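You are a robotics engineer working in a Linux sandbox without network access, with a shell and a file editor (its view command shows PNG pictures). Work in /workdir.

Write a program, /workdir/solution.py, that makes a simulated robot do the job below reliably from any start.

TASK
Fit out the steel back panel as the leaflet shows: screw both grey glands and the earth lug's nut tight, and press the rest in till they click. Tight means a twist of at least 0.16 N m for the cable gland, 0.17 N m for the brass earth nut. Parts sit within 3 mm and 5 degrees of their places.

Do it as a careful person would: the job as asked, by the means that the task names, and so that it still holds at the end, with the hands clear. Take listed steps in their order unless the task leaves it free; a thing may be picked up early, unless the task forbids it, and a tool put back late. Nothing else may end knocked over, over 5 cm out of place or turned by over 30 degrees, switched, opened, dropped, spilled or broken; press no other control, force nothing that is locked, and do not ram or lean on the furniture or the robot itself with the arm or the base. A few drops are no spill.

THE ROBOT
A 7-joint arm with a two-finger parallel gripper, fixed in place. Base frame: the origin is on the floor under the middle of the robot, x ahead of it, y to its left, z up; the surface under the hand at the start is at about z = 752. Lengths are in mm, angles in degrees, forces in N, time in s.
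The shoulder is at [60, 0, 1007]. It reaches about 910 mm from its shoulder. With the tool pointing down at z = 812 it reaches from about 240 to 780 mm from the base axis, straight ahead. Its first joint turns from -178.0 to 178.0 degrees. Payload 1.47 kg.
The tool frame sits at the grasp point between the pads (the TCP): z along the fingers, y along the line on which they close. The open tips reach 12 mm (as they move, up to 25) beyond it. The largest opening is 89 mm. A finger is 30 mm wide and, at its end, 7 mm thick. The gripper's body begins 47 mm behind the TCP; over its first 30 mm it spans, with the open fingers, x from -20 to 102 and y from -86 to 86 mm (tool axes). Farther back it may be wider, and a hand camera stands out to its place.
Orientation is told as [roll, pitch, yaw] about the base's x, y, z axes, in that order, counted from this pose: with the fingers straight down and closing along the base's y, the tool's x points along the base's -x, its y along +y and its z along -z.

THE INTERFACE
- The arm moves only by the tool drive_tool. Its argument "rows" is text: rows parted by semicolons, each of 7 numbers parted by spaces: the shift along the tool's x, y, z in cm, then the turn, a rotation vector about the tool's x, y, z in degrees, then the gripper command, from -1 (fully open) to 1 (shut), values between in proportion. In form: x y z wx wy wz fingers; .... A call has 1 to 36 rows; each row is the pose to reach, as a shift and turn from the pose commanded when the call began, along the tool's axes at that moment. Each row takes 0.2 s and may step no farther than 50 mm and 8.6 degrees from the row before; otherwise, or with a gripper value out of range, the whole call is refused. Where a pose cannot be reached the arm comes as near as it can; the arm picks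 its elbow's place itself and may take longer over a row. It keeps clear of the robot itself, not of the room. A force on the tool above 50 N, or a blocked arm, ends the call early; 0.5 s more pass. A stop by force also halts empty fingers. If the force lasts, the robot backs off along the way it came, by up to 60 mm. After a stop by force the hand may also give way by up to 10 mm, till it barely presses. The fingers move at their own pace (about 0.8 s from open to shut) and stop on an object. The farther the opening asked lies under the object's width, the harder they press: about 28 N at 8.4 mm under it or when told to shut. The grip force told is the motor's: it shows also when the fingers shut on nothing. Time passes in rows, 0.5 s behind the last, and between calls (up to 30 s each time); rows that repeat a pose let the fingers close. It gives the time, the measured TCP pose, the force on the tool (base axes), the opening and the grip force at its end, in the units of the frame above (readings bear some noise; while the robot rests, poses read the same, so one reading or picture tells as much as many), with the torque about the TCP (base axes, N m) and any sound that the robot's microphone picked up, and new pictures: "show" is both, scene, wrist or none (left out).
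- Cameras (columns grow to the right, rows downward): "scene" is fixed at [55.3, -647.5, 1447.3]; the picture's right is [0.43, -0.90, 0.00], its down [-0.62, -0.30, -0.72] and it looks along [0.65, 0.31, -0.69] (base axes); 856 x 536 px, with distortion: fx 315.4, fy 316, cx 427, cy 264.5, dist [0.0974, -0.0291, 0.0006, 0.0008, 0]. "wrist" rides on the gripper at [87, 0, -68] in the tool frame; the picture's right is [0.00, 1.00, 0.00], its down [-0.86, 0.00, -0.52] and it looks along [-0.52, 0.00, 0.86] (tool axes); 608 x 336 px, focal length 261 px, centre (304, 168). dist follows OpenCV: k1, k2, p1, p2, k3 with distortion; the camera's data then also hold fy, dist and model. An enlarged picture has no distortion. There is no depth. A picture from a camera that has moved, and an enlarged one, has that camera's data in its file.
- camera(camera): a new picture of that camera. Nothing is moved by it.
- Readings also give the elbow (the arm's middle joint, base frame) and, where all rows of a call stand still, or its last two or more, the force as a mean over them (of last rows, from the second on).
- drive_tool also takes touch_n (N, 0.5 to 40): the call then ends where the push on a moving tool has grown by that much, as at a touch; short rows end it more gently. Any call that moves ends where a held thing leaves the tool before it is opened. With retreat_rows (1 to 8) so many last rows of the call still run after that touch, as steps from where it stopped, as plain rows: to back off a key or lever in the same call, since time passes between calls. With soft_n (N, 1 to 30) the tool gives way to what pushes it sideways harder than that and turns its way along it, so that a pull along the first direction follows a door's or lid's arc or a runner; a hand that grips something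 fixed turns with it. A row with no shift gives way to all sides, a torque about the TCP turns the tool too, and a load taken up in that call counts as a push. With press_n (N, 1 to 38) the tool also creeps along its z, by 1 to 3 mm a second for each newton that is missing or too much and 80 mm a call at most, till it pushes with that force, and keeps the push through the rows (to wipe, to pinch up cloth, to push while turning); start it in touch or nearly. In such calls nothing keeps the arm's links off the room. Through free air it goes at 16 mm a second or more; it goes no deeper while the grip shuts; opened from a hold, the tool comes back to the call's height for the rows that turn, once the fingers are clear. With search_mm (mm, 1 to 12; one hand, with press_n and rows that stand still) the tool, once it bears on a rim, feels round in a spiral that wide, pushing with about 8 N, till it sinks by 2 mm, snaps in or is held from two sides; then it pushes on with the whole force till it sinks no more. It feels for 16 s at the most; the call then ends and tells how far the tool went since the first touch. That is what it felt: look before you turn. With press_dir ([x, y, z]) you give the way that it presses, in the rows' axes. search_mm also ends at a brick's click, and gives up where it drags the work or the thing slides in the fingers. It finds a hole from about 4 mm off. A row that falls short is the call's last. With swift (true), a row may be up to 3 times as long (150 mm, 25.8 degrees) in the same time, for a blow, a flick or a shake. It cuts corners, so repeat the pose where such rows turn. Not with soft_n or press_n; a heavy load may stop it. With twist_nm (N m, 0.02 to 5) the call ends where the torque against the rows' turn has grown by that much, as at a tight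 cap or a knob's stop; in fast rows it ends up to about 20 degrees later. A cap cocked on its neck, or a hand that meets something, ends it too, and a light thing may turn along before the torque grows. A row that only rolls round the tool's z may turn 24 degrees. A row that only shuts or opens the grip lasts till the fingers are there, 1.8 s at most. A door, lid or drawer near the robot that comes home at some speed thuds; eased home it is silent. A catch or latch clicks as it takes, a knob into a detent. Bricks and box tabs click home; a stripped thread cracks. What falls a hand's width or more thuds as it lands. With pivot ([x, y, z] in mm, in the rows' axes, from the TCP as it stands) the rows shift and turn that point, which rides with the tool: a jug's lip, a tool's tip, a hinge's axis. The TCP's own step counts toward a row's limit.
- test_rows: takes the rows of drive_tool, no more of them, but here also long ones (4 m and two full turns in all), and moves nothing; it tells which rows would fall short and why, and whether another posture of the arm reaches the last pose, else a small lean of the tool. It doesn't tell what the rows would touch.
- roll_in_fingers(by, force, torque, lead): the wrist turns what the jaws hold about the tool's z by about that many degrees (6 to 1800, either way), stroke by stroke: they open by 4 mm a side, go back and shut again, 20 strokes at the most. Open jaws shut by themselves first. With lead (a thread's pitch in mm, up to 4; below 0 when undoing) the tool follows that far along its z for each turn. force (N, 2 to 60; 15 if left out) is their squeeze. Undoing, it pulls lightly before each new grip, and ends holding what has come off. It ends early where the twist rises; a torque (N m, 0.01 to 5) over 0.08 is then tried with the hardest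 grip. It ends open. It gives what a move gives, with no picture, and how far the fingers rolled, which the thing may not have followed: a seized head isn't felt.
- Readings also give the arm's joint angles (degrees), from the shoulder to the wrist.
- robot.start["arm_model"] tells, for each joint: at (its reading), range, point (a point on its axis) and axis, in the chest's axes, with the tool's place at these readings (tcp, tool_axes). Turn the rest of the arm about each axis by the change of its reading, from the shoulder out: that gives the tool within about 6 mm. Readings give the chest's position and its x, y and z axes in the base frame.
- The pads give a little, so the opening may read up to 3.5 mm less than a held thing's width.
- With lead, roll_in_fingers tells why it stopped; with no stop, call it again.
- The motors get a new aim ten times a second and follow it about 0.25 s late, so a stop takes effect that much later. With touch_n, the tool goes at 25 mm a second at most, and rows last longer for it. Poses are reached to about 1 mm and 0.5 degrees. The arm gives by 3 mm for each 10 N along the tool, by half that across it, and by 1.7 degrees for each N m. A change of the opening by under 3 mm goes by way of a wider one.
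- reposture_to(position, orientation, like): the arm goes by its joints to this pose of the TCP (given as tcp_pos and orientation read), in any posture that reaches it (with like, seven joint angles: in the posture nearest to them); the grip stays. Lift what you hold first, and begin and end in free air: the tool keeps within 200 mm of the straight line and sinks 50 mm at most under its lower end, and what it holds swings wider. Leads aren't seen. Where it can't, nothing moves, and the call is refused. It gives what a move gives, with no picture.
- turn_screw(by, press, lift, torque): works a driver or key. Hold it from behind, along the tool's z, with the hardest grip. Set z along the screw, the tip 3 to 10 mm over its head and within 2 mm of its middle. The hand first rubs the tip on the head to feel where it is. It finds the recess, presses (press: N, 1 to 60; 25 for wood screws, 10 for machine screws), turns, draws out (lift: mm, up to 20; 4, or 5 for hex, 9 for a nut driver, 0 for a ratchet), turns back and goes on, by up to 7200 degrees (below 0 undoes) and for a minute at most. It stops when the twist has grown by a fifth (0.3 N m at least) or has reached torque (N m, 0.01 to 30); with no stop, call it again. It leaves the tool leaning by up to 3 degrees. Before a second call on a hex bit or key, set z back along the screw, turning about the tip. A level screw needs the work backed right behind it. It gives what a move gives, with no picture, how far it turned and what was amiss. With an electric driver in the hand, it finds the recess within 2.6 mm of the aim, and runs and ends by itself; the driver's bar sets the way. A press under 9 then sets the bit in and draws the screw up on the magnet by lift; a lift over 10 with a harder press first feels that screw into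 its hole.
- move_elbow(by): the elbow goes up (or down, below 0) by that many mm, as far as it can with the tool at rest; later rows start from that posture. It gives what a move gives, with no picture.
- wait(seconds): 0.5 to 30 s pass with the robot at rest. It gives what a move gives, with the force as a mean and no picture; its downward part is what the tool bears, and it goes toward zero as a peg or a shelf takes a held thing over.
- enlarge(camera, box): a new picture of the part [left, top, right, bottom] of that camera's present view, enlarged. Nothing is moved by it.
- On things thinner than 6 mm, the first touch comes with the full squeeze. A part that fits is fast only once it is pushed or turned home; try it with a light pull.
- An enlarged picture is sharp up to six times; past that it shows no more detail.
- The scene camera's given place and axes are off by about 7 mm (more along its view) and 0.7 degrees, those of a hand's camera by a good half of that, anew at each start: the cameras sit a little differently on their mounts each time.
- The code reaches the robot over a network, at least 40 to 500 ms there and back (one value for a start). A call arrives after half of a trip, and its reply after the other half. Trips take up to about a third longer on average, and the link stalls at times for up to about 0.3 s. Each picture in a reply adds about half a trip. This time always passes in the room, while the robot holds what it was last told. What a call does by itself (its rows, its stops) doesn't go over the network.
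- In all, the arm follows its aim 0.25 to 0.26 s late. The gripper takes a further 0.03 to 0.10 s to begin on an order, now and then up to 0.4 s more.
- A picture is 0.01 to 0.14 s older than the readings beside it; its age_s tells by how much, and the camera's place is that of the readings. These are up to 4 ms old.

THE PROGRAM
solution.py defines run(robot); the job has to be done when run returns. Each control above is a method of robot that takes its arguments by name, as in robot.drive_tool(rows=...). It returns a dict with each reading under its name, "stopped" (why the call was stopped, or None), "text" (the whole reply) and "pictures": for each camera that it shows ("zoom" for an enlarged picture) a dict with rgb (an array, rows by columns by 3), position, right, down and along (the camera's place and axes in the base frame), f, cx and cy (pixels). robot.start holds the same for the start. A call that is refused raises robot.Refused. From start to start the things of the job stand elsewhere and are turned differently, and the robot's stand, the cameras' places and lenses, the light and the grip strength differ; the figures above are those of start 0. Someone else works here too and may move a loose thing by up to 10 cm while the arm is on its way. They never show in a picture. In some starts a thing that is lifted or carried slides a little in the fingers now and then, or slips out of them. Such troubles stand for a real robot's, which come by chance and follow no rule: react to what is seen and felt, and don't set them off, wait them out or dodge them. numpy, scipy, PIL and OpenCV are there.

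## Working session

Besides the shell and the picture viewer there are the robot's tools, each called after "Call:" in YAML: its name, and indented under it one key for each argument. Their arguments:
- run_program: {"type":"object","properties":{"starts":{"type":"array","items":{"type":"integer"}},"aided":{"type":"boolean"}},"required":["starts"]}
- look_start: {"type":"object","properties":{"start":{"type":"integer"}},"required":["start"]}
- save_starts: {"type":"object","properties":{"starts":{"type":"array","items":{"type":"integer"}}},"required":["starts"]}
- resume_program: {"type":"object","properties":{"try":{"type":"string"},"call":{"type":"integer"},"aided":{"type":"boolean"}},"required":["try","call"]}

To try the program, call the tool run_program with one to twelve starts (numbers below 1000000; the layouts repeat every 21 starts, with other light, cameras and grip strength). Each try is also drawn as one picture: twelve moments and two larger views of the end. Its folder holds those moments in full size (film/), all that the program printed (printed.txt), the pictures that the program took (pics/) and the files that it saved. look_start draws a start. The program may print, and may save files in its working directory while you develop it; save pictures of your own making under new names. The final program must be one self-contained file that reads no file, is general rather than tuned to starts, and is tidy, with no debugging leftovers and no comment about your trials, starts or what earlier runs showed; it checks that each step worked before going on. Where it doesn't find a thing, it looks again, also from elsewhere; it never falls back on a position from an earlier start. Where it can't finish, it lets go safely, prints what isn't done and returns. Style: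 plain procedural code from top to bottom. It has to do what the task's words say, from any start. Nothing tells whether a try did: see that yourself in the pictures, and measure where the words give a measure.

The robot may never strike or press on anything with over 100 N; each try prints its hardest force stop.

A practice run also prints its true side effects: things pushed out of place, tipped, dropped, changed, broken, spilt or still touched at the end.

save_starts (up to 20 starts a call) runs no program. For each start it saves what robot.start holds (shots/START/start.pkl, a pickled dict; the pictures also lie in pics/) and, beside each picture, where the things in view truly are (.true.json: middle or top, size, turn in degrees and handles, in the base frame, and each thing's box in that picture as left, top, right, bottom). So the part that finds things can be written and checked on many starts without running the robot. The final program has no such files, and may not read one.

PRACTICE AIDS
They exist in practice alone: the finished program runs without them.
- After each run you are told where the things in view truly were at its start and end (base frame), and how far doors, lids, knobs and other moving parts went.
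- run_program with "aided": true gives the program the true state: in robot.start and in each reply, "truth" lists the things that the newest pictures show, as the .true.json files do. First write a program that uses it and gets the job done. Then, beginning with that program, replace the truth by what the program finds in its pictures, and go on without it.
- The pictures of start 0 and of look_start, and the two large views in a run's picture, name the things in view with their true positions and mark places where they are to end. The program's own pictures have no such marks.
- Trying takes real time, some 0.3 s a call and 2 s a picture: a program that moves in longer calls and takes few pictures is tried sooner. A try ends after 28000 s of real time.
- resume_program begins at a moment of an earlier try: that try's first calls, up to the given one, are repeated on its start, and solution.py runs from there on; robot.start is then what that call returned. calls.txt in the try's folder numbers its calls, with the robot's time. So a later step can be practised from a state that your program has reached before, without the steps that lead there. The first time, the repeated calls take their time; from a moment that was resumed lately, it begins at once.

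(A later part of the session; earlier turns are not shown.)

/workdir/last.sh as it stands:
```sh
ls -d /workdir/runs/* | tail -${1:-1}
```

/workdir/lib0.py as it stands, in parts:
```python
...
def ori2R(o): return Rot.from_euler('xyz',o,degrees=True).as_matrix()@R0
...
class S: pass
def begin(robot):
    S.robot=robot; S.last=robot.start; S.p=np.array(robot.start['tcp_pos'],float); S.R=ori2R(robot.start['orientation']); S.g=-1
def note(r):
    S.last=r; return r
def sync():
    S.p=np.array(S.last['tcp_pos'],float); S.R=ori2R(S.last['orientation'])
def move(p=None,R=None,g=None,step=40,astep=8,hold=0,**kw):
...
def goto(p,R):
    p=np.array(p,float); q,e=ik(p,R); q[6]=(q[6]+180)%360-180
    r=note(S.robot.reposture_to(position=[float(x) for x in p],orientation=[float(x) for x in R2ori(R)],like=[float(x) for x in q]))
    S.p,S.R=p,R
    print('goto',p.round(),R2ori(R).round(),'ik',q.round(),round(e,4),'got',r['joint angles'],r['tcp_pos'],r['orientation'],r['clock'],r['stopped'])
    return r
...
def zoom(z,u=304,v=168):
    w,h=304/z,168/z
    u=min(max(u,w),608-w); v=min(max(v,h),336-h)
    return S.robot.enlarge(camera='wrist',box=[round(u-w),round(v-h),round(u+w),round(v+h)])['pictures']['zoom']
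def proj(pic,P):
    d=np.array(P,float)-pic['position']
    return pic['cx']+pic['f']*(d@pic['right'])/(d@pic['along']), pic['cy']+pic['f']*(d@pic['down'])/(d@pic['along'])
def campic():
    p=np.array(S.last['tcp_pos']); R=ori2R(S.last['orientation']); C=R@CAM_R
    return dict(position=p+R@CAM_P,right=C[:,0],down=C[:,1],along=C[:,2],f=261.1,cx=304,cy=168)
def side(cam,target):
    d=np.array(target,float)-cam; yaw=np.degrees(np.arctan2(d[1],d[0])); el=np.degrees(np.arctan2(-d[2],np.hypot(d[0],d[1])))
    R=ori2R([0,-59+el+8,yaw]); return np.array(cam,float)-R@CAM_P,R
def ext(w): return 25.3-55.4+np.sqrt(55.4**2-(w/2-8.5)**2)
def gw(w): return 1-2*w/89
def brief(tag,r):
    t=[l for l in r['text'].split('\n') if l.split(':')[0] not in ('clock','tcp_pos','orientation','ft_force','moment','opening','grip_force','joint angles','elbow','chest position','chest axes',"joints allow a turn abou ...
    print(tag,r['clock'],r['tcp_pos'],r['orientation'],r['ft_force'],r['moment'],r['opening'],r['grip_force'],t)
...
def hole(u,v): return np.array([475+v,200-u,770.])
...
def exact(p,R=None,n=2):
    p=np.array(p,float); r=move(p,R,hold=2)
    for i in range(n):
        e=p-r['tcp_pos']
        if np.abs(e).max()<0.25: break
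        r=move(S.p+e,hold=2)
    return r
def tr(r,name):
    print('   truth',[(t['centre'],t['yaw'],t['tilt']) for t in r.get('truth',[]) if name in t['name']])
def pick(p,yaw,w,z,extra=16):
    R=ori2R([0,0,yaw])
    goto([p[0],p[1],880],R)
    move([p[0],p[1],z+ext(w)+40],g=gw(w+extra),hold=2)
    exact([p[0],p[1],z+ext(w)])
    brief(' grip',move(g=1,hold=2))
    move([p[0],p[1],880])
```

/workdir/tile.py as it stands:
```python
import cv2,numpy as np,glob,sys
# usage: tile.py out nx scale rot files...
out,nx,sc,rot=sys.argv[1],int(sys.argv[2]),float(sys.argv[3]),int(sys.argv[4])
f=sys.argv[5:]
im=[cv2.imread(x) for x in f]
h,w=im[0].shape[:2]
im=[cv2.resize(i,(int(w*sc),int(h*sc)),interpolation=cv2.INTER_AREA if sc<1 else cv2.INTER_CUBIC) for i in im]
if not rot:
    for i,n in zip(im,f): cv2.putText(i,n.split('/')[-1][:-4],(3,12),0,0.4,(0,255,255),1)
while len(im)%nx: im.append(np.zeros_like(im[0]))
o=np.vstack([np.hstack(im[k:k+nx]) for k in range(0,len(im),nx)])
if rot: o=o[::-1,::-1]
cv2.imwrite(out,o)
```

```bash
cd /workdir; R=$(sh last.sh); grep -v -e '^goto' -e '^chest' -e '^elbow' -e '^joint' $R/printed.txt | cut -c1-700; python3 tile.py viz/a.png 2 1 0 $R/pics/*zoom.png; cat $R/calls.txt | tr '\n' ';'
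```

```text
 grip 11.5 [618.0, -155.8, 784.0] [0.1, 0.0, -159.0] [0.0, -0.1, -0.3] [0.03, -0.03, -0.01] 25.3 28.4 []
above 21.1 [413.0, 87.5, 814.6] [0.0, 0.0, -179.9] [-1.1, 1.0, 0.5] [0.0, 0.0, 0.0] 25.3 27.9 []
rim z 813.1554069752455
search 38.9 [414.6, 88.1, 810.7] [-0.1, -0.6, 179.9] [-5.0, -1.5, 14.0] [-0.13, 0.28, -0.02] 25.3 28.1 ['the tool went since the first touch: [0.4, 0.3, -0.3]']
roll 102.5 [413.2, 88.2, 806.3] [-0.1, -0.2, 39.7] [0.4, 0.6, 0.5] [0.01, -0.04, -0.02] 38.1 0.0 ['fingers rolled: 1040.0', 'strokes: 7']
clock: 102.5
tcp_pos: [413.2, 88.2, 806.3]
orientation: [-0.1, -0.2, 39.7]
ft_force: [0.4, 0.6, 0.5]
mean force: [0.15, 0.22, -0.57]
moment: [0.01, -0.04, -0.02]
opening: 38.1
grip_force: 0.0
fingers rolled: 1040.0
strokes: 7
   truth [([413.0, 88.0, 780.0], -80.0, 0), ([769.0, -112.0, 758.0], -24.0, 0)]
roll 125.1 [412.6, 87.4, 806.5] [0.1, 0.4, -127.2] [0.0, 0.0, -0.2] [0.02, -0.05, 0.02] 38.1 0.1 ['fingers rolled: 41.0', 'strokes: 2', 'stopped: the twist at the wrist rose to the torque asked for']
clock: 125.1
tcp_pos: [412.6, 87.4, 806.5]
orientation: [0.1, 0.4, -127.2]
ft_force: [0.0, 0.0, -0.2]
mean force: [0.21, -0.06, -0.06]
moment: [0.02, -0.05, 0.02]
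opening: 38.1
grip_force: 0.1
fingers rolled: 41.0
strokes: 2
stopped: the twist at the wrist rose to the torque asked for
   truth [([413.0, 88.0, 780.0], -128.0, 0), ([769.0, -112.0, 758.0], -24.0, 0)]
 grip 141.7 [297.9, 337.6, 772.0] [0.0, 0.0, 116.0] [-0.3, -0.4, 0.1] [-0.01, 0.02, 0.0] 53.9 27.9 []
above 152.1 [527.0, 270.6, 803.0] [0.2, 0.0, 90.1] [0.3, -0.5, -0.5] [0.0, -0.01, -0.01] 53.9 28.2 []
rim z 801.6198238219931
search 154.8 [526.8, 270.7, 794.7] [0.1, 0.1, 90.1] [0.9, -0.2, 0.4] [0.0, 0.01, 0.03] 53.9 27.7 ['the tool went since the first touch: [0.2, 0.3, -0.8]', 'heard: snap', 'stopped in row 5: it sank and bears again, or is held from two sides; the commanded pose is now the measured one']
open 157.2 [526.8, 270.7, 794.7] [0.1, 0.1, 90.1] [0.9, 0.2, 0.7] [-0.01, 0.03, 0.02] 70.2 0.1 []
   truth [([527.0, 270.0, 772.0], -90.0, 0)]
 grip 171.2 [569.7, -92.9, 789.9] [0.1, 0.1, 90.1] [0.3, 0.0, 2.4] [0.04, 0.04, -0.01] 12.1 28.2 []
1 2.8 s reposture_to;2 4.6 s drive_tool;3 6.4 s drive_tool;4 8.0 s drive_tool;5 9.5 s drive_tool;6 11.5 s drive_tool;7 13.2 s drive_tool;8 15.5 s reposture_to;9 16.0 s enlarge;10 17.9 s drive_tool;11 19.5 s drive_tool;12 21.1 s drive_tool;13 38.9 s drive_tool;14 39.3 s enlarge;15 102.5 s roll_in_fingers;16 102.9 s camera;17 125.1 s roll_in_fingers;18 125.5 s camera;19 127.4 s drive_tool;20 129.0 s drive_tool;21 133.4 s reposture_to;22 135.1 s drive_tool;23 136.7 s drive_tool;24 138.2 s drive_tool;25 139.8 s drive_tool;26 141.7 s drive_tool;27 143.2 s drive_tool;28 145.7 s reposture_to;29 146.1 s enlarge;30 148.9 s drive_tool;31 150.5 s drive_tool;32 152.1 s drive_tool;33 154.8 s drive_tool;34 155.3 s enlarge;35 157.2 s drive_tool;36 158.8 s drive_tool;37 161.8 s reposture_to;38 164.4 s drive_tool;39 165.9 s drive_tool;40 167.5 s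 drive_tool;41 169.2 s drive_tool;42 171.2 s drive_tool;43 172.7 s drive_tool;44 176.5 s reposture_to;45 177.0 s enlarge;46 181.9 s reposture_to;47 182.3 s enlarge;
```

View /workdir/viz/a.png

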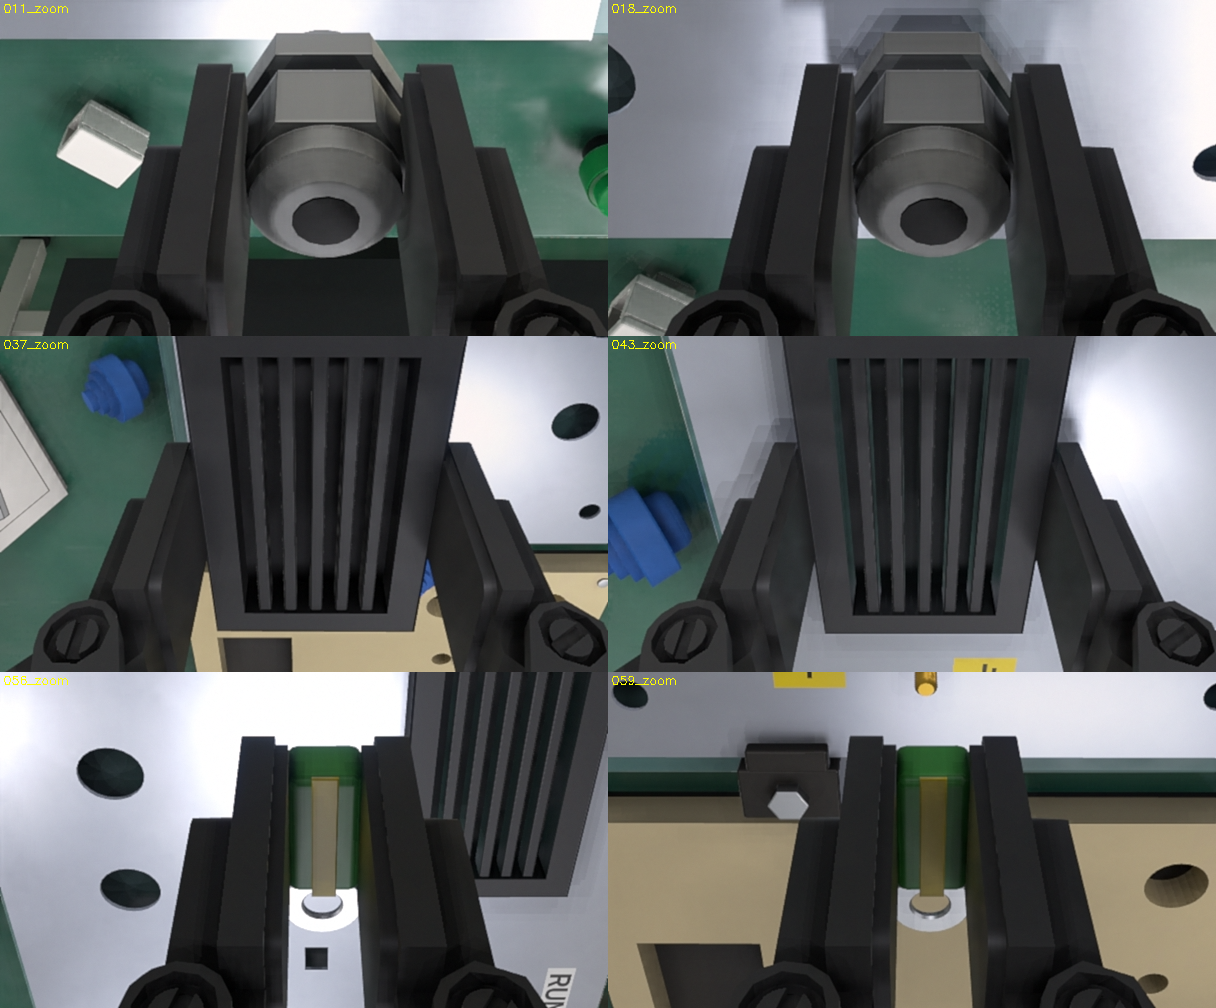

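```bash
cd /workdir
cat > e1.py <<'E'
def twist_test(n,stepdeg):
    for k in range(n):
        r=move(R=S.R@Rot.from_rotvec([0,0,stepdeg],degrees=True).as_matrix(),hold=2); brief('tw',r)
        if 'crack' in r['text']: break
def run(robot):
    begin(robot)
    pick([570,-93],270,12,764.3,20)
    H=hole(-155+24.5,0)
    goto([H[0],H[1],880],ori2R([0,0,270])); zoom(3,304,200)
    z=770+1.3+ext(12)
    brief('above',exact([H[0],H[1],z+17])); zoom(3,304,200); print('seat z',z)
    brief('down',move([S.p[0],S.p[1],S.p[2]-17.5],step=1.2,touch_n=4)); zoom(3,304,200)
    brief('open',move(g=gw(24),hold=2)); tr(move(S.p+[0,0,90],show='wrist'),'lug')
    pick([452,-138],180,24,755+12)
    H=hole(-155,0)
    goto([H[0],H[1],880],ori2R([0,0,180])); zoom(3,304,232)
    z=785.5+12+ext(24)
    brief('above',exact([H[0],H[1],z+1.5])); print('rim z',z)
    brief('down',move(S.p-[0,0,9],step=0.6,touch_n=3)); zoom(3,304,232)
    for k in range(5):
        r=note(robot.roll_in_fingers(by=1800,force=15,torque=0.22,lead=1.0)); brief('roll',r)
        tr(robot.camera(camera='wrist'),'earth')
        if 'twist' in str(r['stopped']): break
    sync(); brief('grip',move(g=1,hold=2))
    twist_test(14,5)
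    tr(robot.camera(camera='wrist'),'earth')
    S.g=gw(45); move(hold=2); move(S.p+[0,0,90]); zoom(3,304,150)
E
cat lib0.py e1.py > solution.py
```

```text
(no output)
```

Call:
run_program:
  starts: [0]
  aided: true

```text
start 0: the program ran to its end; ended at 242 s after 55 calls; force stops 0; side effects: none; picture: runs/011_start0/film.png
truly, at the start (base frame, mm): earth lug middle [570.0, -83.0, 767.0], turned -90.0 degrees; rubber buffer middle [574.0, 610.0, 750.0], turned -172.0 degrees; rubber buffer middle [295.0, 516.0, 750.0], turned -77.0 degrees; rubber buffer middle [656.0, 485.0, 750.0], turned 167.0 degrees; rubber buffer middle [298.0, 567.0, 750.0], turned 2.0 degrees; stepped grommet middle [614.0, 308.0, 755.0], turned -106.0 degrees; stepped grommet middle [456.0, 647.0, 752.0], turned 127.0 degrees; stepped grommet middle [472.0, 421.0, 764.0], turned -169.0 degrees; cable clip middle [315.0, 159.0, 751.0], turned 51.0 degrees; cable clip middle [316.0, -185.0, 751.0], turned 45.0 degrees; cable clip middle [613.0, -109.0, 751.0], turned -1.0 degrees; vent grille middle [298.0, 337.0, 748.0], turned -64.0 degrees; green signal lamp middle [301.0, -16.0, 754.0], turned -25.0 degrees; red signal lamp middle [611.0, 97.0, 754.0], turned -141.0 degrees; cable gland middle [617.0, -156.0, 758.0], turned -99.0 degrees; cable gland middle [769.0, -112.0, 758.0], turned -24.0 degrees
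truly, at the end (base frame, mm): earth lug middle [476.0, 341.0, 774.0], turned -90.0 degrees; rubber buffer middle [574.0, 610.0, 750.0], turned -172.0 degrees; rubber buffer middle [295.0, 516.0, 750.0], turned -77.0 degrees; rubber buffer middle [656.0, 485.0, 750.0], turned 167.0 degrees; rubber buffer middle [298.0, 567.0, 750.0], turned 2.0 degrees; stepped grommet middle [614.0, 308.0, 755.0], turned -106.0 degrees; stepped grommet middle [456.0, 647.0, 752.0], turned 127.0 degrees; stepped grommet middle [472.0, 421.0, 764.0], turned -169.0 degrees; cable clip middle [315.0, 159.0, 751.0], turned 51.0 degrees; cable clip middle [316.0, -185.0, 751.0], turned 45.0 degrees; cable clip middle [613.0, -109.0, 751.0], turned -1.0 degrees; vent grille middle [298.0, 337.0, 748.0], turned -64.0 degrees; green signal lamp middle [301.0, -16.0, 754.0], turned -25.0 degrees; red signal lamp middle [611.0, 97.0, 754.0], turned -141.0 degrees; cable gland middle [617.0, -156.0, 758.0], turned -99.0 degrees; cable gland middle [769.0, -112.0, 758.0], turned -24.0 degrees
  41.] 0.0 got [40.0, 19.6, 0.7, 106.4, -0.6, 54.0, 41.0] [474.6, 355.7, 879.9] [0.2, 0.2, -179.9] 43.9 None
above 49.4 [474.8, 355.0, 823.8] [0.1, 0.1, -179.9] [-0.4, -0.3, -0.8] [0.04, -0.01, 0.02] 23.8 27.8 []
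rim z 822.6893298928464
down 53.4 [474.8, 355.4, 815.6] [0.2, 0.1, -179.9] [-0.5, -0.9, -0.3] [0.02, -0.01, 0.01] 23.8 28.1 []
roll 115.9 [475.2, 354.7, 812.5] [0.4, -0.5, 29.2] [0.3, -0.5, 0.4] [-0.01, -0.01, 0.0] 36.3 0.0 ['fingers rolled: 1050.0', 'strokes: 7']
   truth [([476.0, 341.0, 774.0], -90.0, 0)]
roll 176.7 [475.1, 355.0, 810.1] [0.4, -0.4, 29.1] [0.0, -0.1, 0.2] [-0.02, -0.03, 0.03] 36.8 0.1 ['fingers rolled: 900.0', 'strokes: 6']
   truth [([476.0, 341.0, 774.0], -90.0, 0)]
roll 212.7 [474.8, 354.9, 810.0] [-0.3, -0.5, 90.0] [-0.2, -0.7, -0.1] [-0.01, 0.03, -0.05] 35.9 0.1 ['fingers rolled: 311.0', 'strokes: 4', 'stopped: the twist at the wrist rose to the torque asked for']
   truth [([476.0, 341.0, 774.0], -90.0, 0)]
grip 215.3 [474.8, 354.9, 810.0] [-0.2, -0.5, 90.0] [-0.5, -0.8, 0.2] [-0.01, -0.11, 0.08] 23.2 28.5 []
tw 216.8 [474.8, 355.0, 810.0] [-0.2, -0.5, 85.4] [0.3, -0.2, -0.2] [-0.01, 0.0, 0.17] 23.4 27.9 []
tw 218.4 [474.8, 355.1, 810.0] [-0.3, -0.5, 80.3] [0.2, -0.5, 0.5] [0.04, -0.05, 0.06] 24.0 27.1 []
tw 220.0 [474.8, 355.1, 810.0] [-0.2, -0.6, 75.3] [0.2, 1.0, 0.1] [-0.04, -0.04, 0.13] 24.0 27.6 []
tw 221.7 [474.8, 355.2, 810.0] [-0.3, -0.6, 70.2] [-0.1, -0.3, -0.5] [0.01, -0.02, 0.07] 23.9 28.3 []
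tw 223.3 [474.9, 355.2, 810.1] [-0.2, -0.6, 64.8] [0.3, -0.4, 0.1] [0.02, -0.08, -0.01] 23.9 27.9 []
tw 224.8 [474.9, 355.2, 810.1] [-0.2, -0.6, 60.3] [-0.9, 0.2, -0.9] [0.02, 0.01, 0.18] 23.0 28.0 []
tw 226.4 [475.0, 355.3, 810.1] [-0.2, -0.6, 55.1] [0.6, 0.3, 0.5] [0.0, 0.01, 0.18] 23.5 28.1 []
tw 227.9 [475.0, 355.1, 810.1] [0.0, -0.4, 50.2] [1.2, 1.5, -0.4] [0.03, 0.0, 0.13] 24.0 27.6 []
tw 229.5 [474.6, 354.7, 810.0] [0.0, -0.5, 45.2] [0.9, 0.3, 0.2] [0.02, -0.03, 0.07] 24.0 27.9 []
tw 231.1 [474.7, 354.4, 809.8] [0.0, -0.5, 40.2] [0.3, -0.1, -0.5] [-0.01, 0.02, 0.09] 24.0 27.5 []
tw 232.6 [474.6, 354.4, 809.8] [0.0, -0.5, 34.9] [-0.1, -0.4, 0.6] [0.09, 0.03, -0.03] 23.6 28.0 []
tw 234.2 [474.6, 354.4, 809.8] [0.1, -0.5, 30.2] [-0.5, -0.4, 0.1] [-0.02, -0.01, 0.16] 23.1 28.0 []
tw 235.7 [474.4, 354.2, 809.8] [0.4, -0.5, 25.1] [0.3, -0.1, 0.1] [-0.05, 0.01, 0.21] 23.8 27.8 []
tw 237.3 [474.5, 354.3, 809.8] [0.6, -0.2, 20.2] [-1.4, -2.0, 0.8] [-0.06, 0.02, 0.16] 24.0 27.7 []
   truth [([476.0, 341.0, 774.0], -90.0, 0)]
```

```bash
cd /workdir; R=$(sh last.sh); grep -v -e '^goto' -e '^chest' -e '^elbow' -e '^joint' $R/printed.txt | cut -c1-400 | head -22; python3 tile.py viz/a.png 2 1 0 $R/pics/*zoom.png
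```

```text
 grip 10.7 [571.0, -93.1, 789.9] [0.1, 0.0, -89.8] [-0.2, 0.0, 0.4] [0.0, -0.01, 0.0] 12.2 27.5 []
above 19.9 [474.7, 330.2, 812.7] [0.1, 0.0, -89.8] [0.6, 0.4, -0.3] [0.02, 0.01, -0.04] 12.2 28.0 []
seat z 796.5435633113734
STOP stopped in row 15: the force on the tool changed by as much as was asked; the commanded pose now lies on the row's line, as far along as the tool got
down 24.7 [476.0, 331.0, 796.9] [0.1, 0.0, -89.8] [-0.2, -0.2, 0.3] [0.01, -0.01, 0.02] 12.2 28.1 ["stopped in row 15: the force on the tool changed by as much as was asked; the commanded pose now lies on the row's line, as far along as the tool got"]
open 27.3 [475.6, 330.8, 796.8] [0.1, 0.0, -89.8] [-0.4, -0.8, -1.0] [0.04, -0.01, 0.02] 24.0 0.0 []
   truth [([476.0, 341.0, 774.0], -90.0, 0)]
 grip 39.9 [451.8, -137.9, 792.3] [0.1, -0.1, -180.0] [-0.1, 0.1, -1.0] [0.0, 0.03, 0.01] 23.8 27.8 []
above 49.4 [474.8, 355.0, 823.8] [0.1, 0.1, -179.9] [-0.4, -0.3, -0.8] [0.04, -0.01, 0.02] 23.8 27.8 []
rim z 822.6893298928464
down 53.4 [474.8, 355.4, 815.6] [0.2, 0.1, -179.9] [-0.5, -0.9, -0.3] [0.02, -0.01, 0.01] 23.8 28.1 []
roll 115.9 [475.2, 354.7, 812.5] [0.4, -0.5, 29.2] [0.3, -0.5, 0.4] [-0.01, -0.01, 0.0] 36.3 0.0 ['fingers rolled: 1050.0', 'strokes: 7']
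   truth [([476.0, 341.0, 774.0], -90.0, 0)]
roll 176.7 [475.1, 355.0, 810.1] [0.4, -0.4, 29.1] [0.0, -0.1, 0.2] [-0.02, -0.03, 0.03] 36.8 0.1 ['fingers rolled: 900.0', 'strokes: 6']
   truth [([476.0, 341.0, 774.0], -90.0, 0)]
roll 212.7 [474.8, 354.9, 810.0] [-0.3, -0.5, 90.0] [-0.2, -0.7, -0.1] [-0.01, 0.03, -0.05] 35.9 0.1 ['fingers rolled: 311.0', 'strokes: 4', 'stopped: the twist at the wrist rose to the torque asked for']
   truth [([476.0, 341.0, 774.0], -90.0, 0)]
grip 215.3 [474.8, 354.9, 810.0] [-0.2, -0.5, 90.0] [-0.5, -0.8, 0.2] [-0.01, -0.11, 0.08] 23.2 28.5 []
tw 216.8 [474.8, 355.0, 810.0] [-0.2, -0.5, 85.4] [0.3, -0.2, -0.2] [-0.01, 0.0, 0.17] 23.4 27.9 []
tw 218.4 [474.8, 355.1, 810.0] [-0.3, -0.5, 80.3] [0.2, -0.5, 0.5] [0.04, -0.05, 0.06] 24.0 27.1 []
tw 220.0 [474.8, 355.1, 810.0] [-0.2, -0.6, 75.3] [0.2, 1.0, 0.1] [-0.04, -0.04, 0.13] 24.0 27.6 []
tw 221.7 [474.8, 355.2, 810.0] [-0.3, -0.6, 70.2] [-0.1, -0.3, -0.5] [0.01, -0.02, 0.07] 23.9 28.3 []
```

View /workdir/viz/a.png

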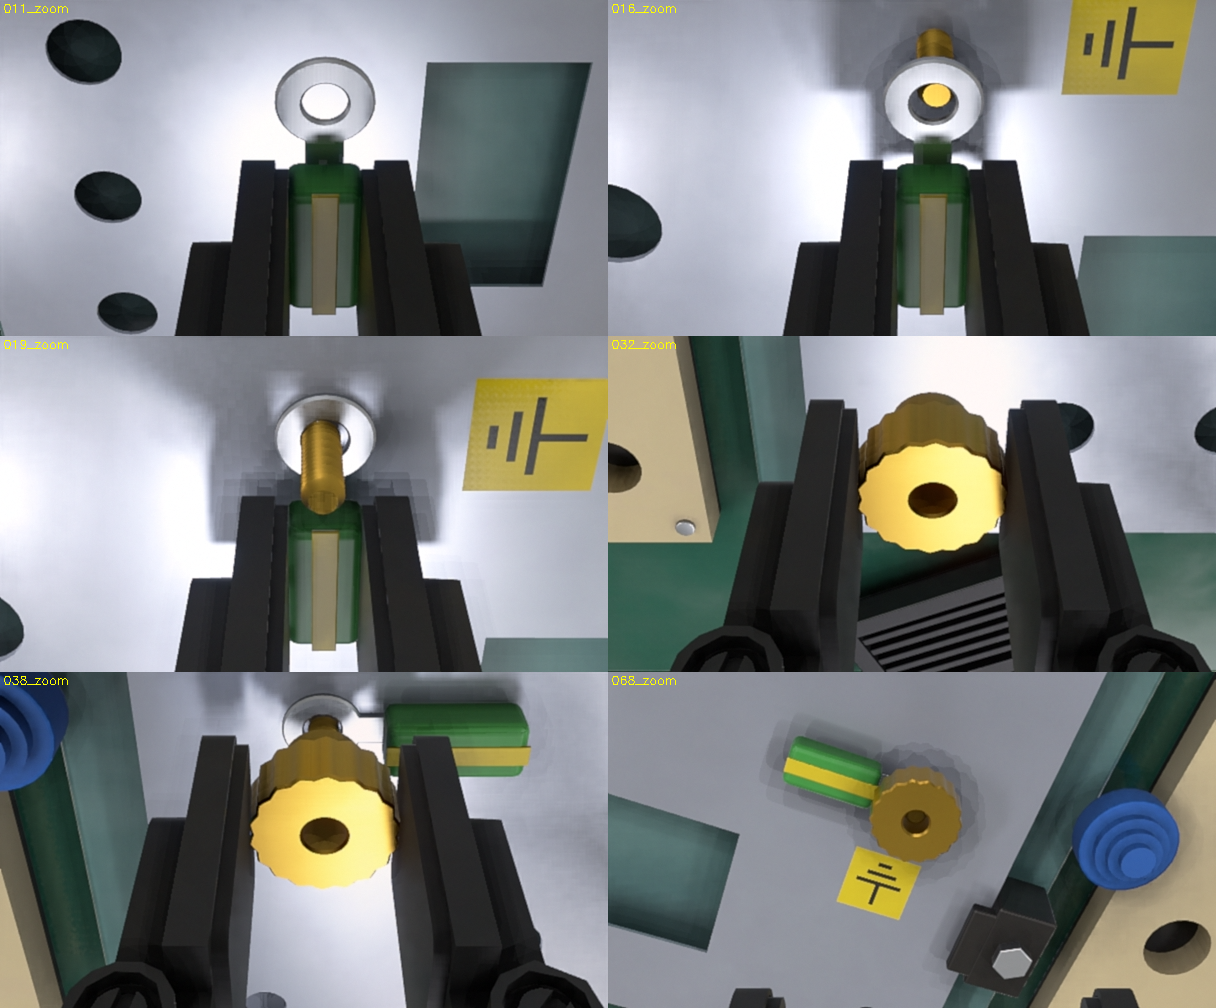

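```bash
cd /workdir
grep -n roll runs/011_start0/calls.txt
cat > e1.py <<'E'
def run(robot):
    begin(robot)
    for T in (0.22,0.26,0.3,0.35,0.45,0.7):
        r=note(robot.roll_in_fingers(by=120,force=28,torque=T,lead=1.5)); brief('roll %.2f'%T,r)
        tr(robot.camera(camera='wrist'),'gland')
E
cat lib0.py e1.py > solution.py
```

```text
31:31 115.9 s roll_in_fingers
33:33 176.7 s roll_in_fingers
35:35 212.7 s roll_in_fingers
```

Call:
resume_program:
  try: "010_start0"
  call: 17
  aided: true

```text
start 0: the program ran to its end; ended at 198 s after 12 calls; force stops 0; side effects: none; picture: runs/012_start0/film.png
truly, at the start (base frame, mm): earth lug middle [570.0, -83.0, 767.0], turned -90.0 degrees; rubber buffer middle [574.0, 610.0, 750.0], turned -172.0 degrees; rubber buffer middle [295.0, 516.0, 750.0], turned -77.0 degrees; rubber buffer middle [656.0, 485.0, 750.0], turned 167.0 degrees; rubber buffer middle [298.0, 567.0, 750.0], turned 2.0 degrees; stepped grommet middle [614.0, 308.0, 755.0], turned -106.0 degrees; stepped grommet middle [456.0, 647.0, 752.0], turned 127.0 degrees; stepped grommet middle [472.0, 421.0, 764.0], turned -169.0 degrees; cable clip middle [315.0, 159.0, 751.0], turned 51.0 degrees; cable clip middle [316.0, -185.0, 751.0], turned 45.0 degrees; cable clip middle [613.0, -109.0, 751.0], turned -1.0 degrees; vent grille middle [298.0, 337.0, 748.0], turned -64.0 degrees; green signal lamp middle [301.0, -16.0, 754.0], turned -25.0 degrees; red signal lamp middle [611.0, 97.0, 754.0], turned -141.0 degrees; cable gland middle [617.0, -156.0, 758.0], turned -99.0 degrees; cable gland middle [769.0, -112.0, 758.0], turned -24.0 degrees
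truly, at the end (base frame, mm): earth lug middle [570.0, -83.0, 767.0], turned -90.0 degrees; rubber buffer middle [295.0, 516.0, 750.0], turned -77.0 degrees; rubber buffer middle [298.0, 567.0, 750.0], turned 2.0 degrees; stepped grommet middle [614.0, 308.0, 755.0], turned -106.0 degrees; stepped grommet middle [456.0, 647.0, 752.0], turned 127.0 degrees; stepped grommet middle [472.0, 421.0, 764.0], turned -169.0 degrees; cable clip middle [315.0, 159.0, 751.0], turned 51.0 degrees; cable clip middle [316.0, -185.0, 751.0], turned 45.0 degrees; cable clip middle [613.0, -109.0, 751.0], turned -1.0 degrees; vent grille middle [298.0, 337.0, 748.0], turned -64.0 degrees; green signal lamp middle [301.0, -16.0, 754.0], turned -25.0 degrees; red signal lamp middle [611.0, 97.0, 754.0], turned -141.0 degrees; cable gland middle [413.0, 88.0, 780.0], turned -134.0 degrees; cable gland middle [769.0, -112.0, 758.0], turned -24.0 degrees; brass earth nut middle [452.0, -138.0, 765.0], turned 58.0 degrees; panel leaflet middle [791.0, 194.0, 873.0], turned -78.0 degrees
roll 0.22 136.2 [412.9, 87.6, 808.6] [-0.5, -0.3, -129.7] [0.8, 0.4, 0.1] [-0.03, -0.01, 0.03] 37.8 0.0 ['fingers rolled: 1.0', 'strokes: 2', 'stopped: the twist at the wrist rose to the torque asked for']
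   truth [([413.0, 88.0, 780.0], -130.0, 0), ([769.0, -112.0, 758.0], -24.0, 0)]
roll 0.26 149.1 [413.2, 87.9, 808.6] [-0.4, -0.2, -133.9] [-0.2, -0.3, 0.4] [0.05, 0.02, 0.02] 37.8 0.0 ['fingers rolled: 1.0', 'strokes: 2', 'stopped: the twist at the wrist rose to the torque asked for']
   truth [([413.0, 88.0, 780.0], -133.0, 0), ([769.0, -112.0, 758.0], -24.0, 0)]
roll 0.30 161.8 [413.8, 88.5, 808.4] [-0.3, -0.2, -134.7] [0.4, -0.1, -0.4] [-0.01, 0.02, 0.01] 37.8 0.1 ['fingers rolled: 0.0', 'strokes: 2', 'stopped: the twist at the wrist rose to the torque asked for']
   truth [([413.0, 88.0, 780.0], -134.0, 0), ([769.0, -112.0, 758.0], -24.0, 0)]
roll 0.35 174.8 [414.1, 88.9, 808.5] [-0.2, -0.2, -135.1] [0.4, -0.1, -0.1] [0.0, 0.03, -0.03] 37.8 0.1 ['fingers rolled: 1.0', 'strokes: 2', 'stopped: the twist at the wrist rose to the torque asked for']
   truth [([413.0, 88.0, 780.0], -134.0, 0), ([769.0, -112.0, 758.0], -24.0, 0)]
roll 0.45 187.7 [414.6, 89.5, 808.6] [0.0, -0.2, -136.2] [-0.4, -0.2, -0.3] [0.0, -0.03, 0.01] 38.2 0.0 ['fingers rolled: 1.0', 'strokes: 2', 'stopped: the twist at the wrist rose to the torque asked for']
   truth [([413.0, 88.0, 780.0], -134.0, 0), ([769.0, -112.0, 758.0], -24.0, 0)]
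roll 0.70 197.4 [413.4, 86.5, 808.6] [0.0, 0.0, 104.1] [-0.3, 0.1, -0.8] [0.02, -0.02, 0.01] 38.2 0.2 ['fingers rolled: 120.0', 'strokes: 2']
   truth [([413.0, 88.0, 780.0], -134.0, 0), ([769.0, -112.0, 758.0], -24.0, 0)]
```

```bash
cd /workdir
cat > e1.py <<'E'
def run(robot):
    begin(robot)
    for T in (0.2,0.22,0.24,0.26,0.3,0.35):
        r=note(robot.roll_in_fingers(by=60,force=28,torque=T,lead=1.0)); brief('roll %.2f'%T,r)
        zoom(4,304,232)
    sync(); move(S.p+[0,0,90])
    p,R=side(np.array([330,330,800.]),[475,355,780]); goto(p+[0,0,100],R); move(p,R,hold=2)
    pic=zoom(6,*proj(campic(),[475,355,780]))
    import pickle; pickle.dump([('nut',[475,355,780],pic)],open('parts.pkl','wb'))
E
cat lib0.py e1.py > solution.py
```

```text
(no output)
```

Call:
resume_program:
  try: "011_start0"
  call: 35
  aided: true

```text
start 0: the program ran to its end; ended at 362 s after 16 calls; force stops 0; side effects: none; picture: runs/013_start0/film.png
truly, at the start (base frame, mm): earth lug middle [570.0, -83.0, 767.0], turned -90.0 degrees; rubber buffer middle [574.0, 610.0, 750.0], turned -172.0 degrees; rubber buffer middle [295.0, 516.0, 750.0], turned -77.0 degrees; rubber buffer middle [656.0, 485.0, 750.0], turned 167.0 degrees; rubber buffer middle [298.0, 567.0, 750.0], turned 2.0 degrees; stepped grommet middle [614.0, 308.0, 755.0], turned -106.0 degrees; stepped grommet middle [456.0, 647.0, 752.0], turned 127.0 degrees; stepped grommet middle [472.0, 421.0, 764.0], turned -169.0 degrees; cable clip middle [315.0, 159.0, 751.0], turned 51.0 degrees; cable clip middle [316.0, -185.0, 751.0], turned 45.0 degrees; cable clip middle [613.0, -109.0, 751.0], turned -1.0 degrees; vent grille middle [298.0, 337.0, 748.0], turned -64.0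 degrees; green signal lamp middle [301.0, -16.0, 754.0], turned -25.0 degrees; red signal lamp middle [611.0, 97.0, 754.0], turned -141.0 degrees; cable gland middle [617.0, -156.0, 758.0], turned -99.0 degrees; cable gland middle [769.0, -112.0, 758.0], turned -24.0 degrees
truly, at the end (base frame, mm): earth lug middle [476.0, 341.0, 774.0], turned -90.0 degrees; rubber buffer middle [574.0, 610.0, 750.0], turned -172.0 degrees; rubber buffer middle [295.0, 516.0, 750.0], turned -77.0 degrees; rubber buffer middle [656.0, 485.0, 750.0], turned 167.0 degrees; rubber buffer middle [298.0, 567.0, 750.0], turned 2.0 degrees; stepped grommet middle [614.0, 308.0, 755.0], turned -106.0 degrees; stepped grommet middle [472.0, 421.0, 764.0], turned -169.0 degrees; cable clip middle [315.0, 159.0, 751.0], turned 51.0 degrees; cable clip middle [316.0, -185.0, 751.0], turned 45.0 degrees; cable clip middle [613.0, -109.0, 751.0], turned -1.0 degrees; vent grille middle [298.0, 337.0, 748.0], turned -64.0 degrees; green signal lamp middle [301.0, -16.0, 754.0], turned -25.0 degrees; red signal lamp middle [611.0, 97.0, 754.0], turned -141.0 degrees; cable gland middle [617.0, -156.0, 758.0], turned -99.0 degrees; cable gland middle [769.0, -112.0, 758.0], turned -24.0 degrees; brass earth nut middle [475.0, 355.0, 781.0], turned -113.0 degrees
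roll 0.20 245.1 [474.5, 355.3, 812.2] [-0.3, -0.7, 111.2] [0.8, 0.4, 0.1] [-0.03, -0.01, 0.03] 35.4 0.0 ['fingers rolled: 2.0', 'strokes: 2', 'stopped: the twist at the wrist rose to the torque asked for']
roll 0.22 259.5 [475.0, 355.2, 812.2] [0.1, -0.6, 81.6] [-0.2, -0.3, 0.4] [0.05, 0.02, 0.02] 35.4 0.0 ['fingers rolled: 29.0', 'strokes: 2', 'stopped: the twist at the wrist rose to the torque asked for']
roll 0.24 289.8 [475.0, 354.6, 812.1] [-0.2, -0.7, 80.0] [0.4, 0.9, 0.1] [0.03, 0.0, -0.01] 35.4 0.0 ['fingers rolled: 51.0', 'strokes: 4', 'stopped: the twist at the wrist rose to the torque asked for']
roll 0.26 319.9 [475.0, 355.0, 812.5] [-0.3, -0.8, 79.0] [0.1, 0.7, -0.6] [0.02, 0.02, -0.02] 35.4 0.0 ['fingers rolled: 51.0', 'strokes: 4', 'stopped: the twist at the wrist rose to the torque asked for']
roll 0.30 335.8 [474.9, 355.8, 812.2] [-0.6, -0.7, 79.9] [-0.1, -0.7, 0.3] [-0.01, 0.0, 0.0] 35.4 0.1 ['fingers rolled: 60.0', 'strokes: 2']
roll 0.35 351.7 [474.5, 354.3, 812.0] [-0.7, -1.0, 80.8] [0.1, 1.0, -0.5] [-0.02, -0.01, -0.02] 35.4 0.1 ['fingers rolled: 60.0', 'strokes: 2']
goto [438. 349. 910.] [  0. -43.  10.] ik [ 46.   0.   0. 137. -77.  25. -76.] 0.0 got [53.9, 0.3, -7.5, 136.6, -76.6, 24.7, -76.2] [438.7, 348.9, 910.4] [0.1, -43.2, 9.8] 359.3 None
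```

```bash
cd /workdir; R=$(sh last.sh); python3 sidev.py $R/parts.pkl; python3 tile.py viz/b.png 3 1 0 $(ls $R/pics/*zoom.png | head -6); python3 -c "
import cv2,numpy as np
a=cv2.imread('viz/s0.png')[:,:1824];b=cv2.imread('viz/b.png');cv2.imwrite('viz/a.png',np.vstack([a,b]))"
```

```text
(no output)
```

View /workdir/viz/a.png

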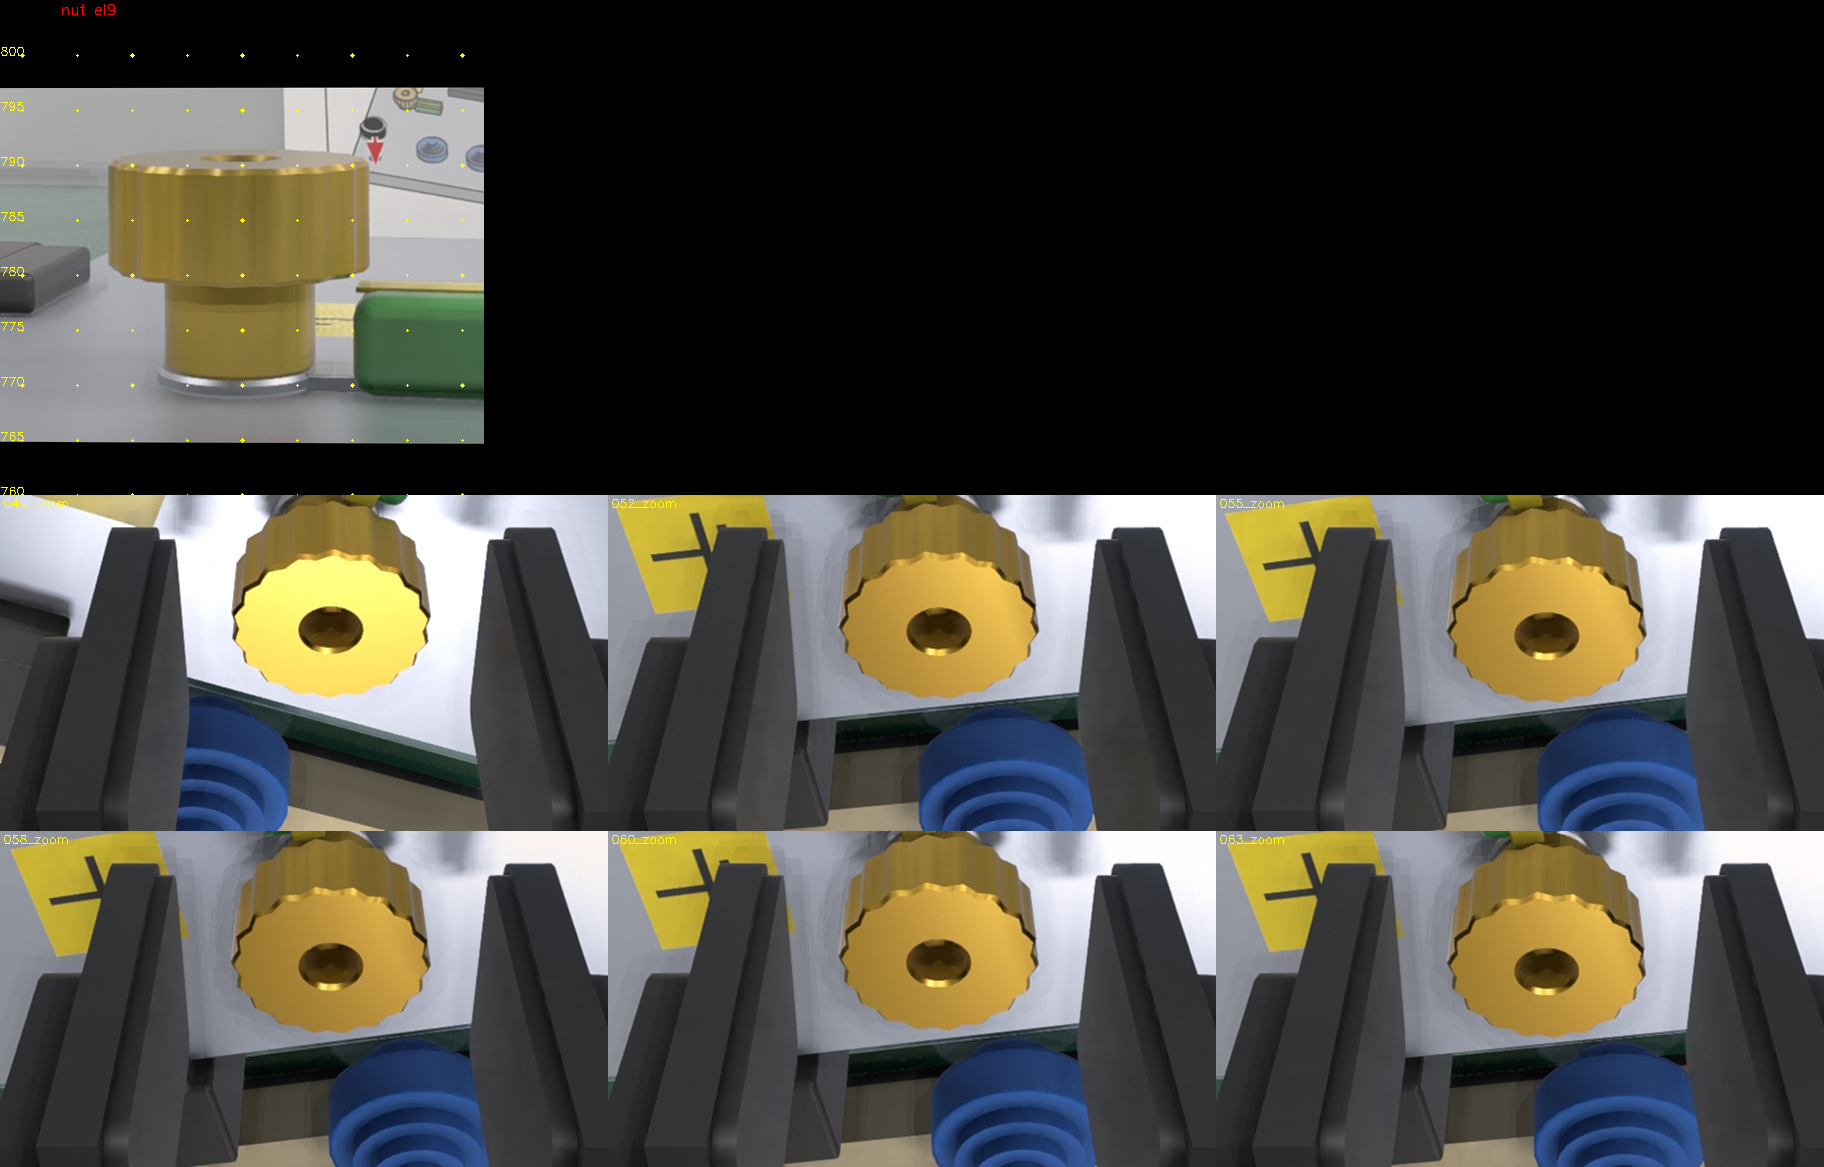

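```bash
cd /workdir
cat > e1.py <<'E'
import pickle
def run(robot):
    begin(robot)
    out=[]; sc=robot.start['pictures']['scene']
    P=np.array([420,-300,1150.]); d=P+[0,0,100]-sc['position']; d/=np.linalg.norm(d); az=np.degrees(np.arctan2(d[1],d[0])); el=np.degrees(np.arcsin(-d[2]))
    base=ori2R([0,el,az])
    for rot,g in ((90,-1),(90,0.4),(180,0.4),(180,-1)):
        R=base@Rot.from_rotvec([0,0,-rot],degrees=True).as_matrix()
        goto(P,R); r=move(g=g,hold=4)
        u,v=proj(sc,P-R[:,2]*95)
        pic=robot.enlarge(camera='scene',box=[int(u-140),int(v-88),int(u+140),int(v+88)])['pictures']['zoom']
        out.append((r['tcp_pos'],r['orientation'],r['opening'],pic))
    pickle.dump(out,open('hand.pkl','wb'))
E
cat lib0.py e1.py > solution.py
```

```text
(no output)
```

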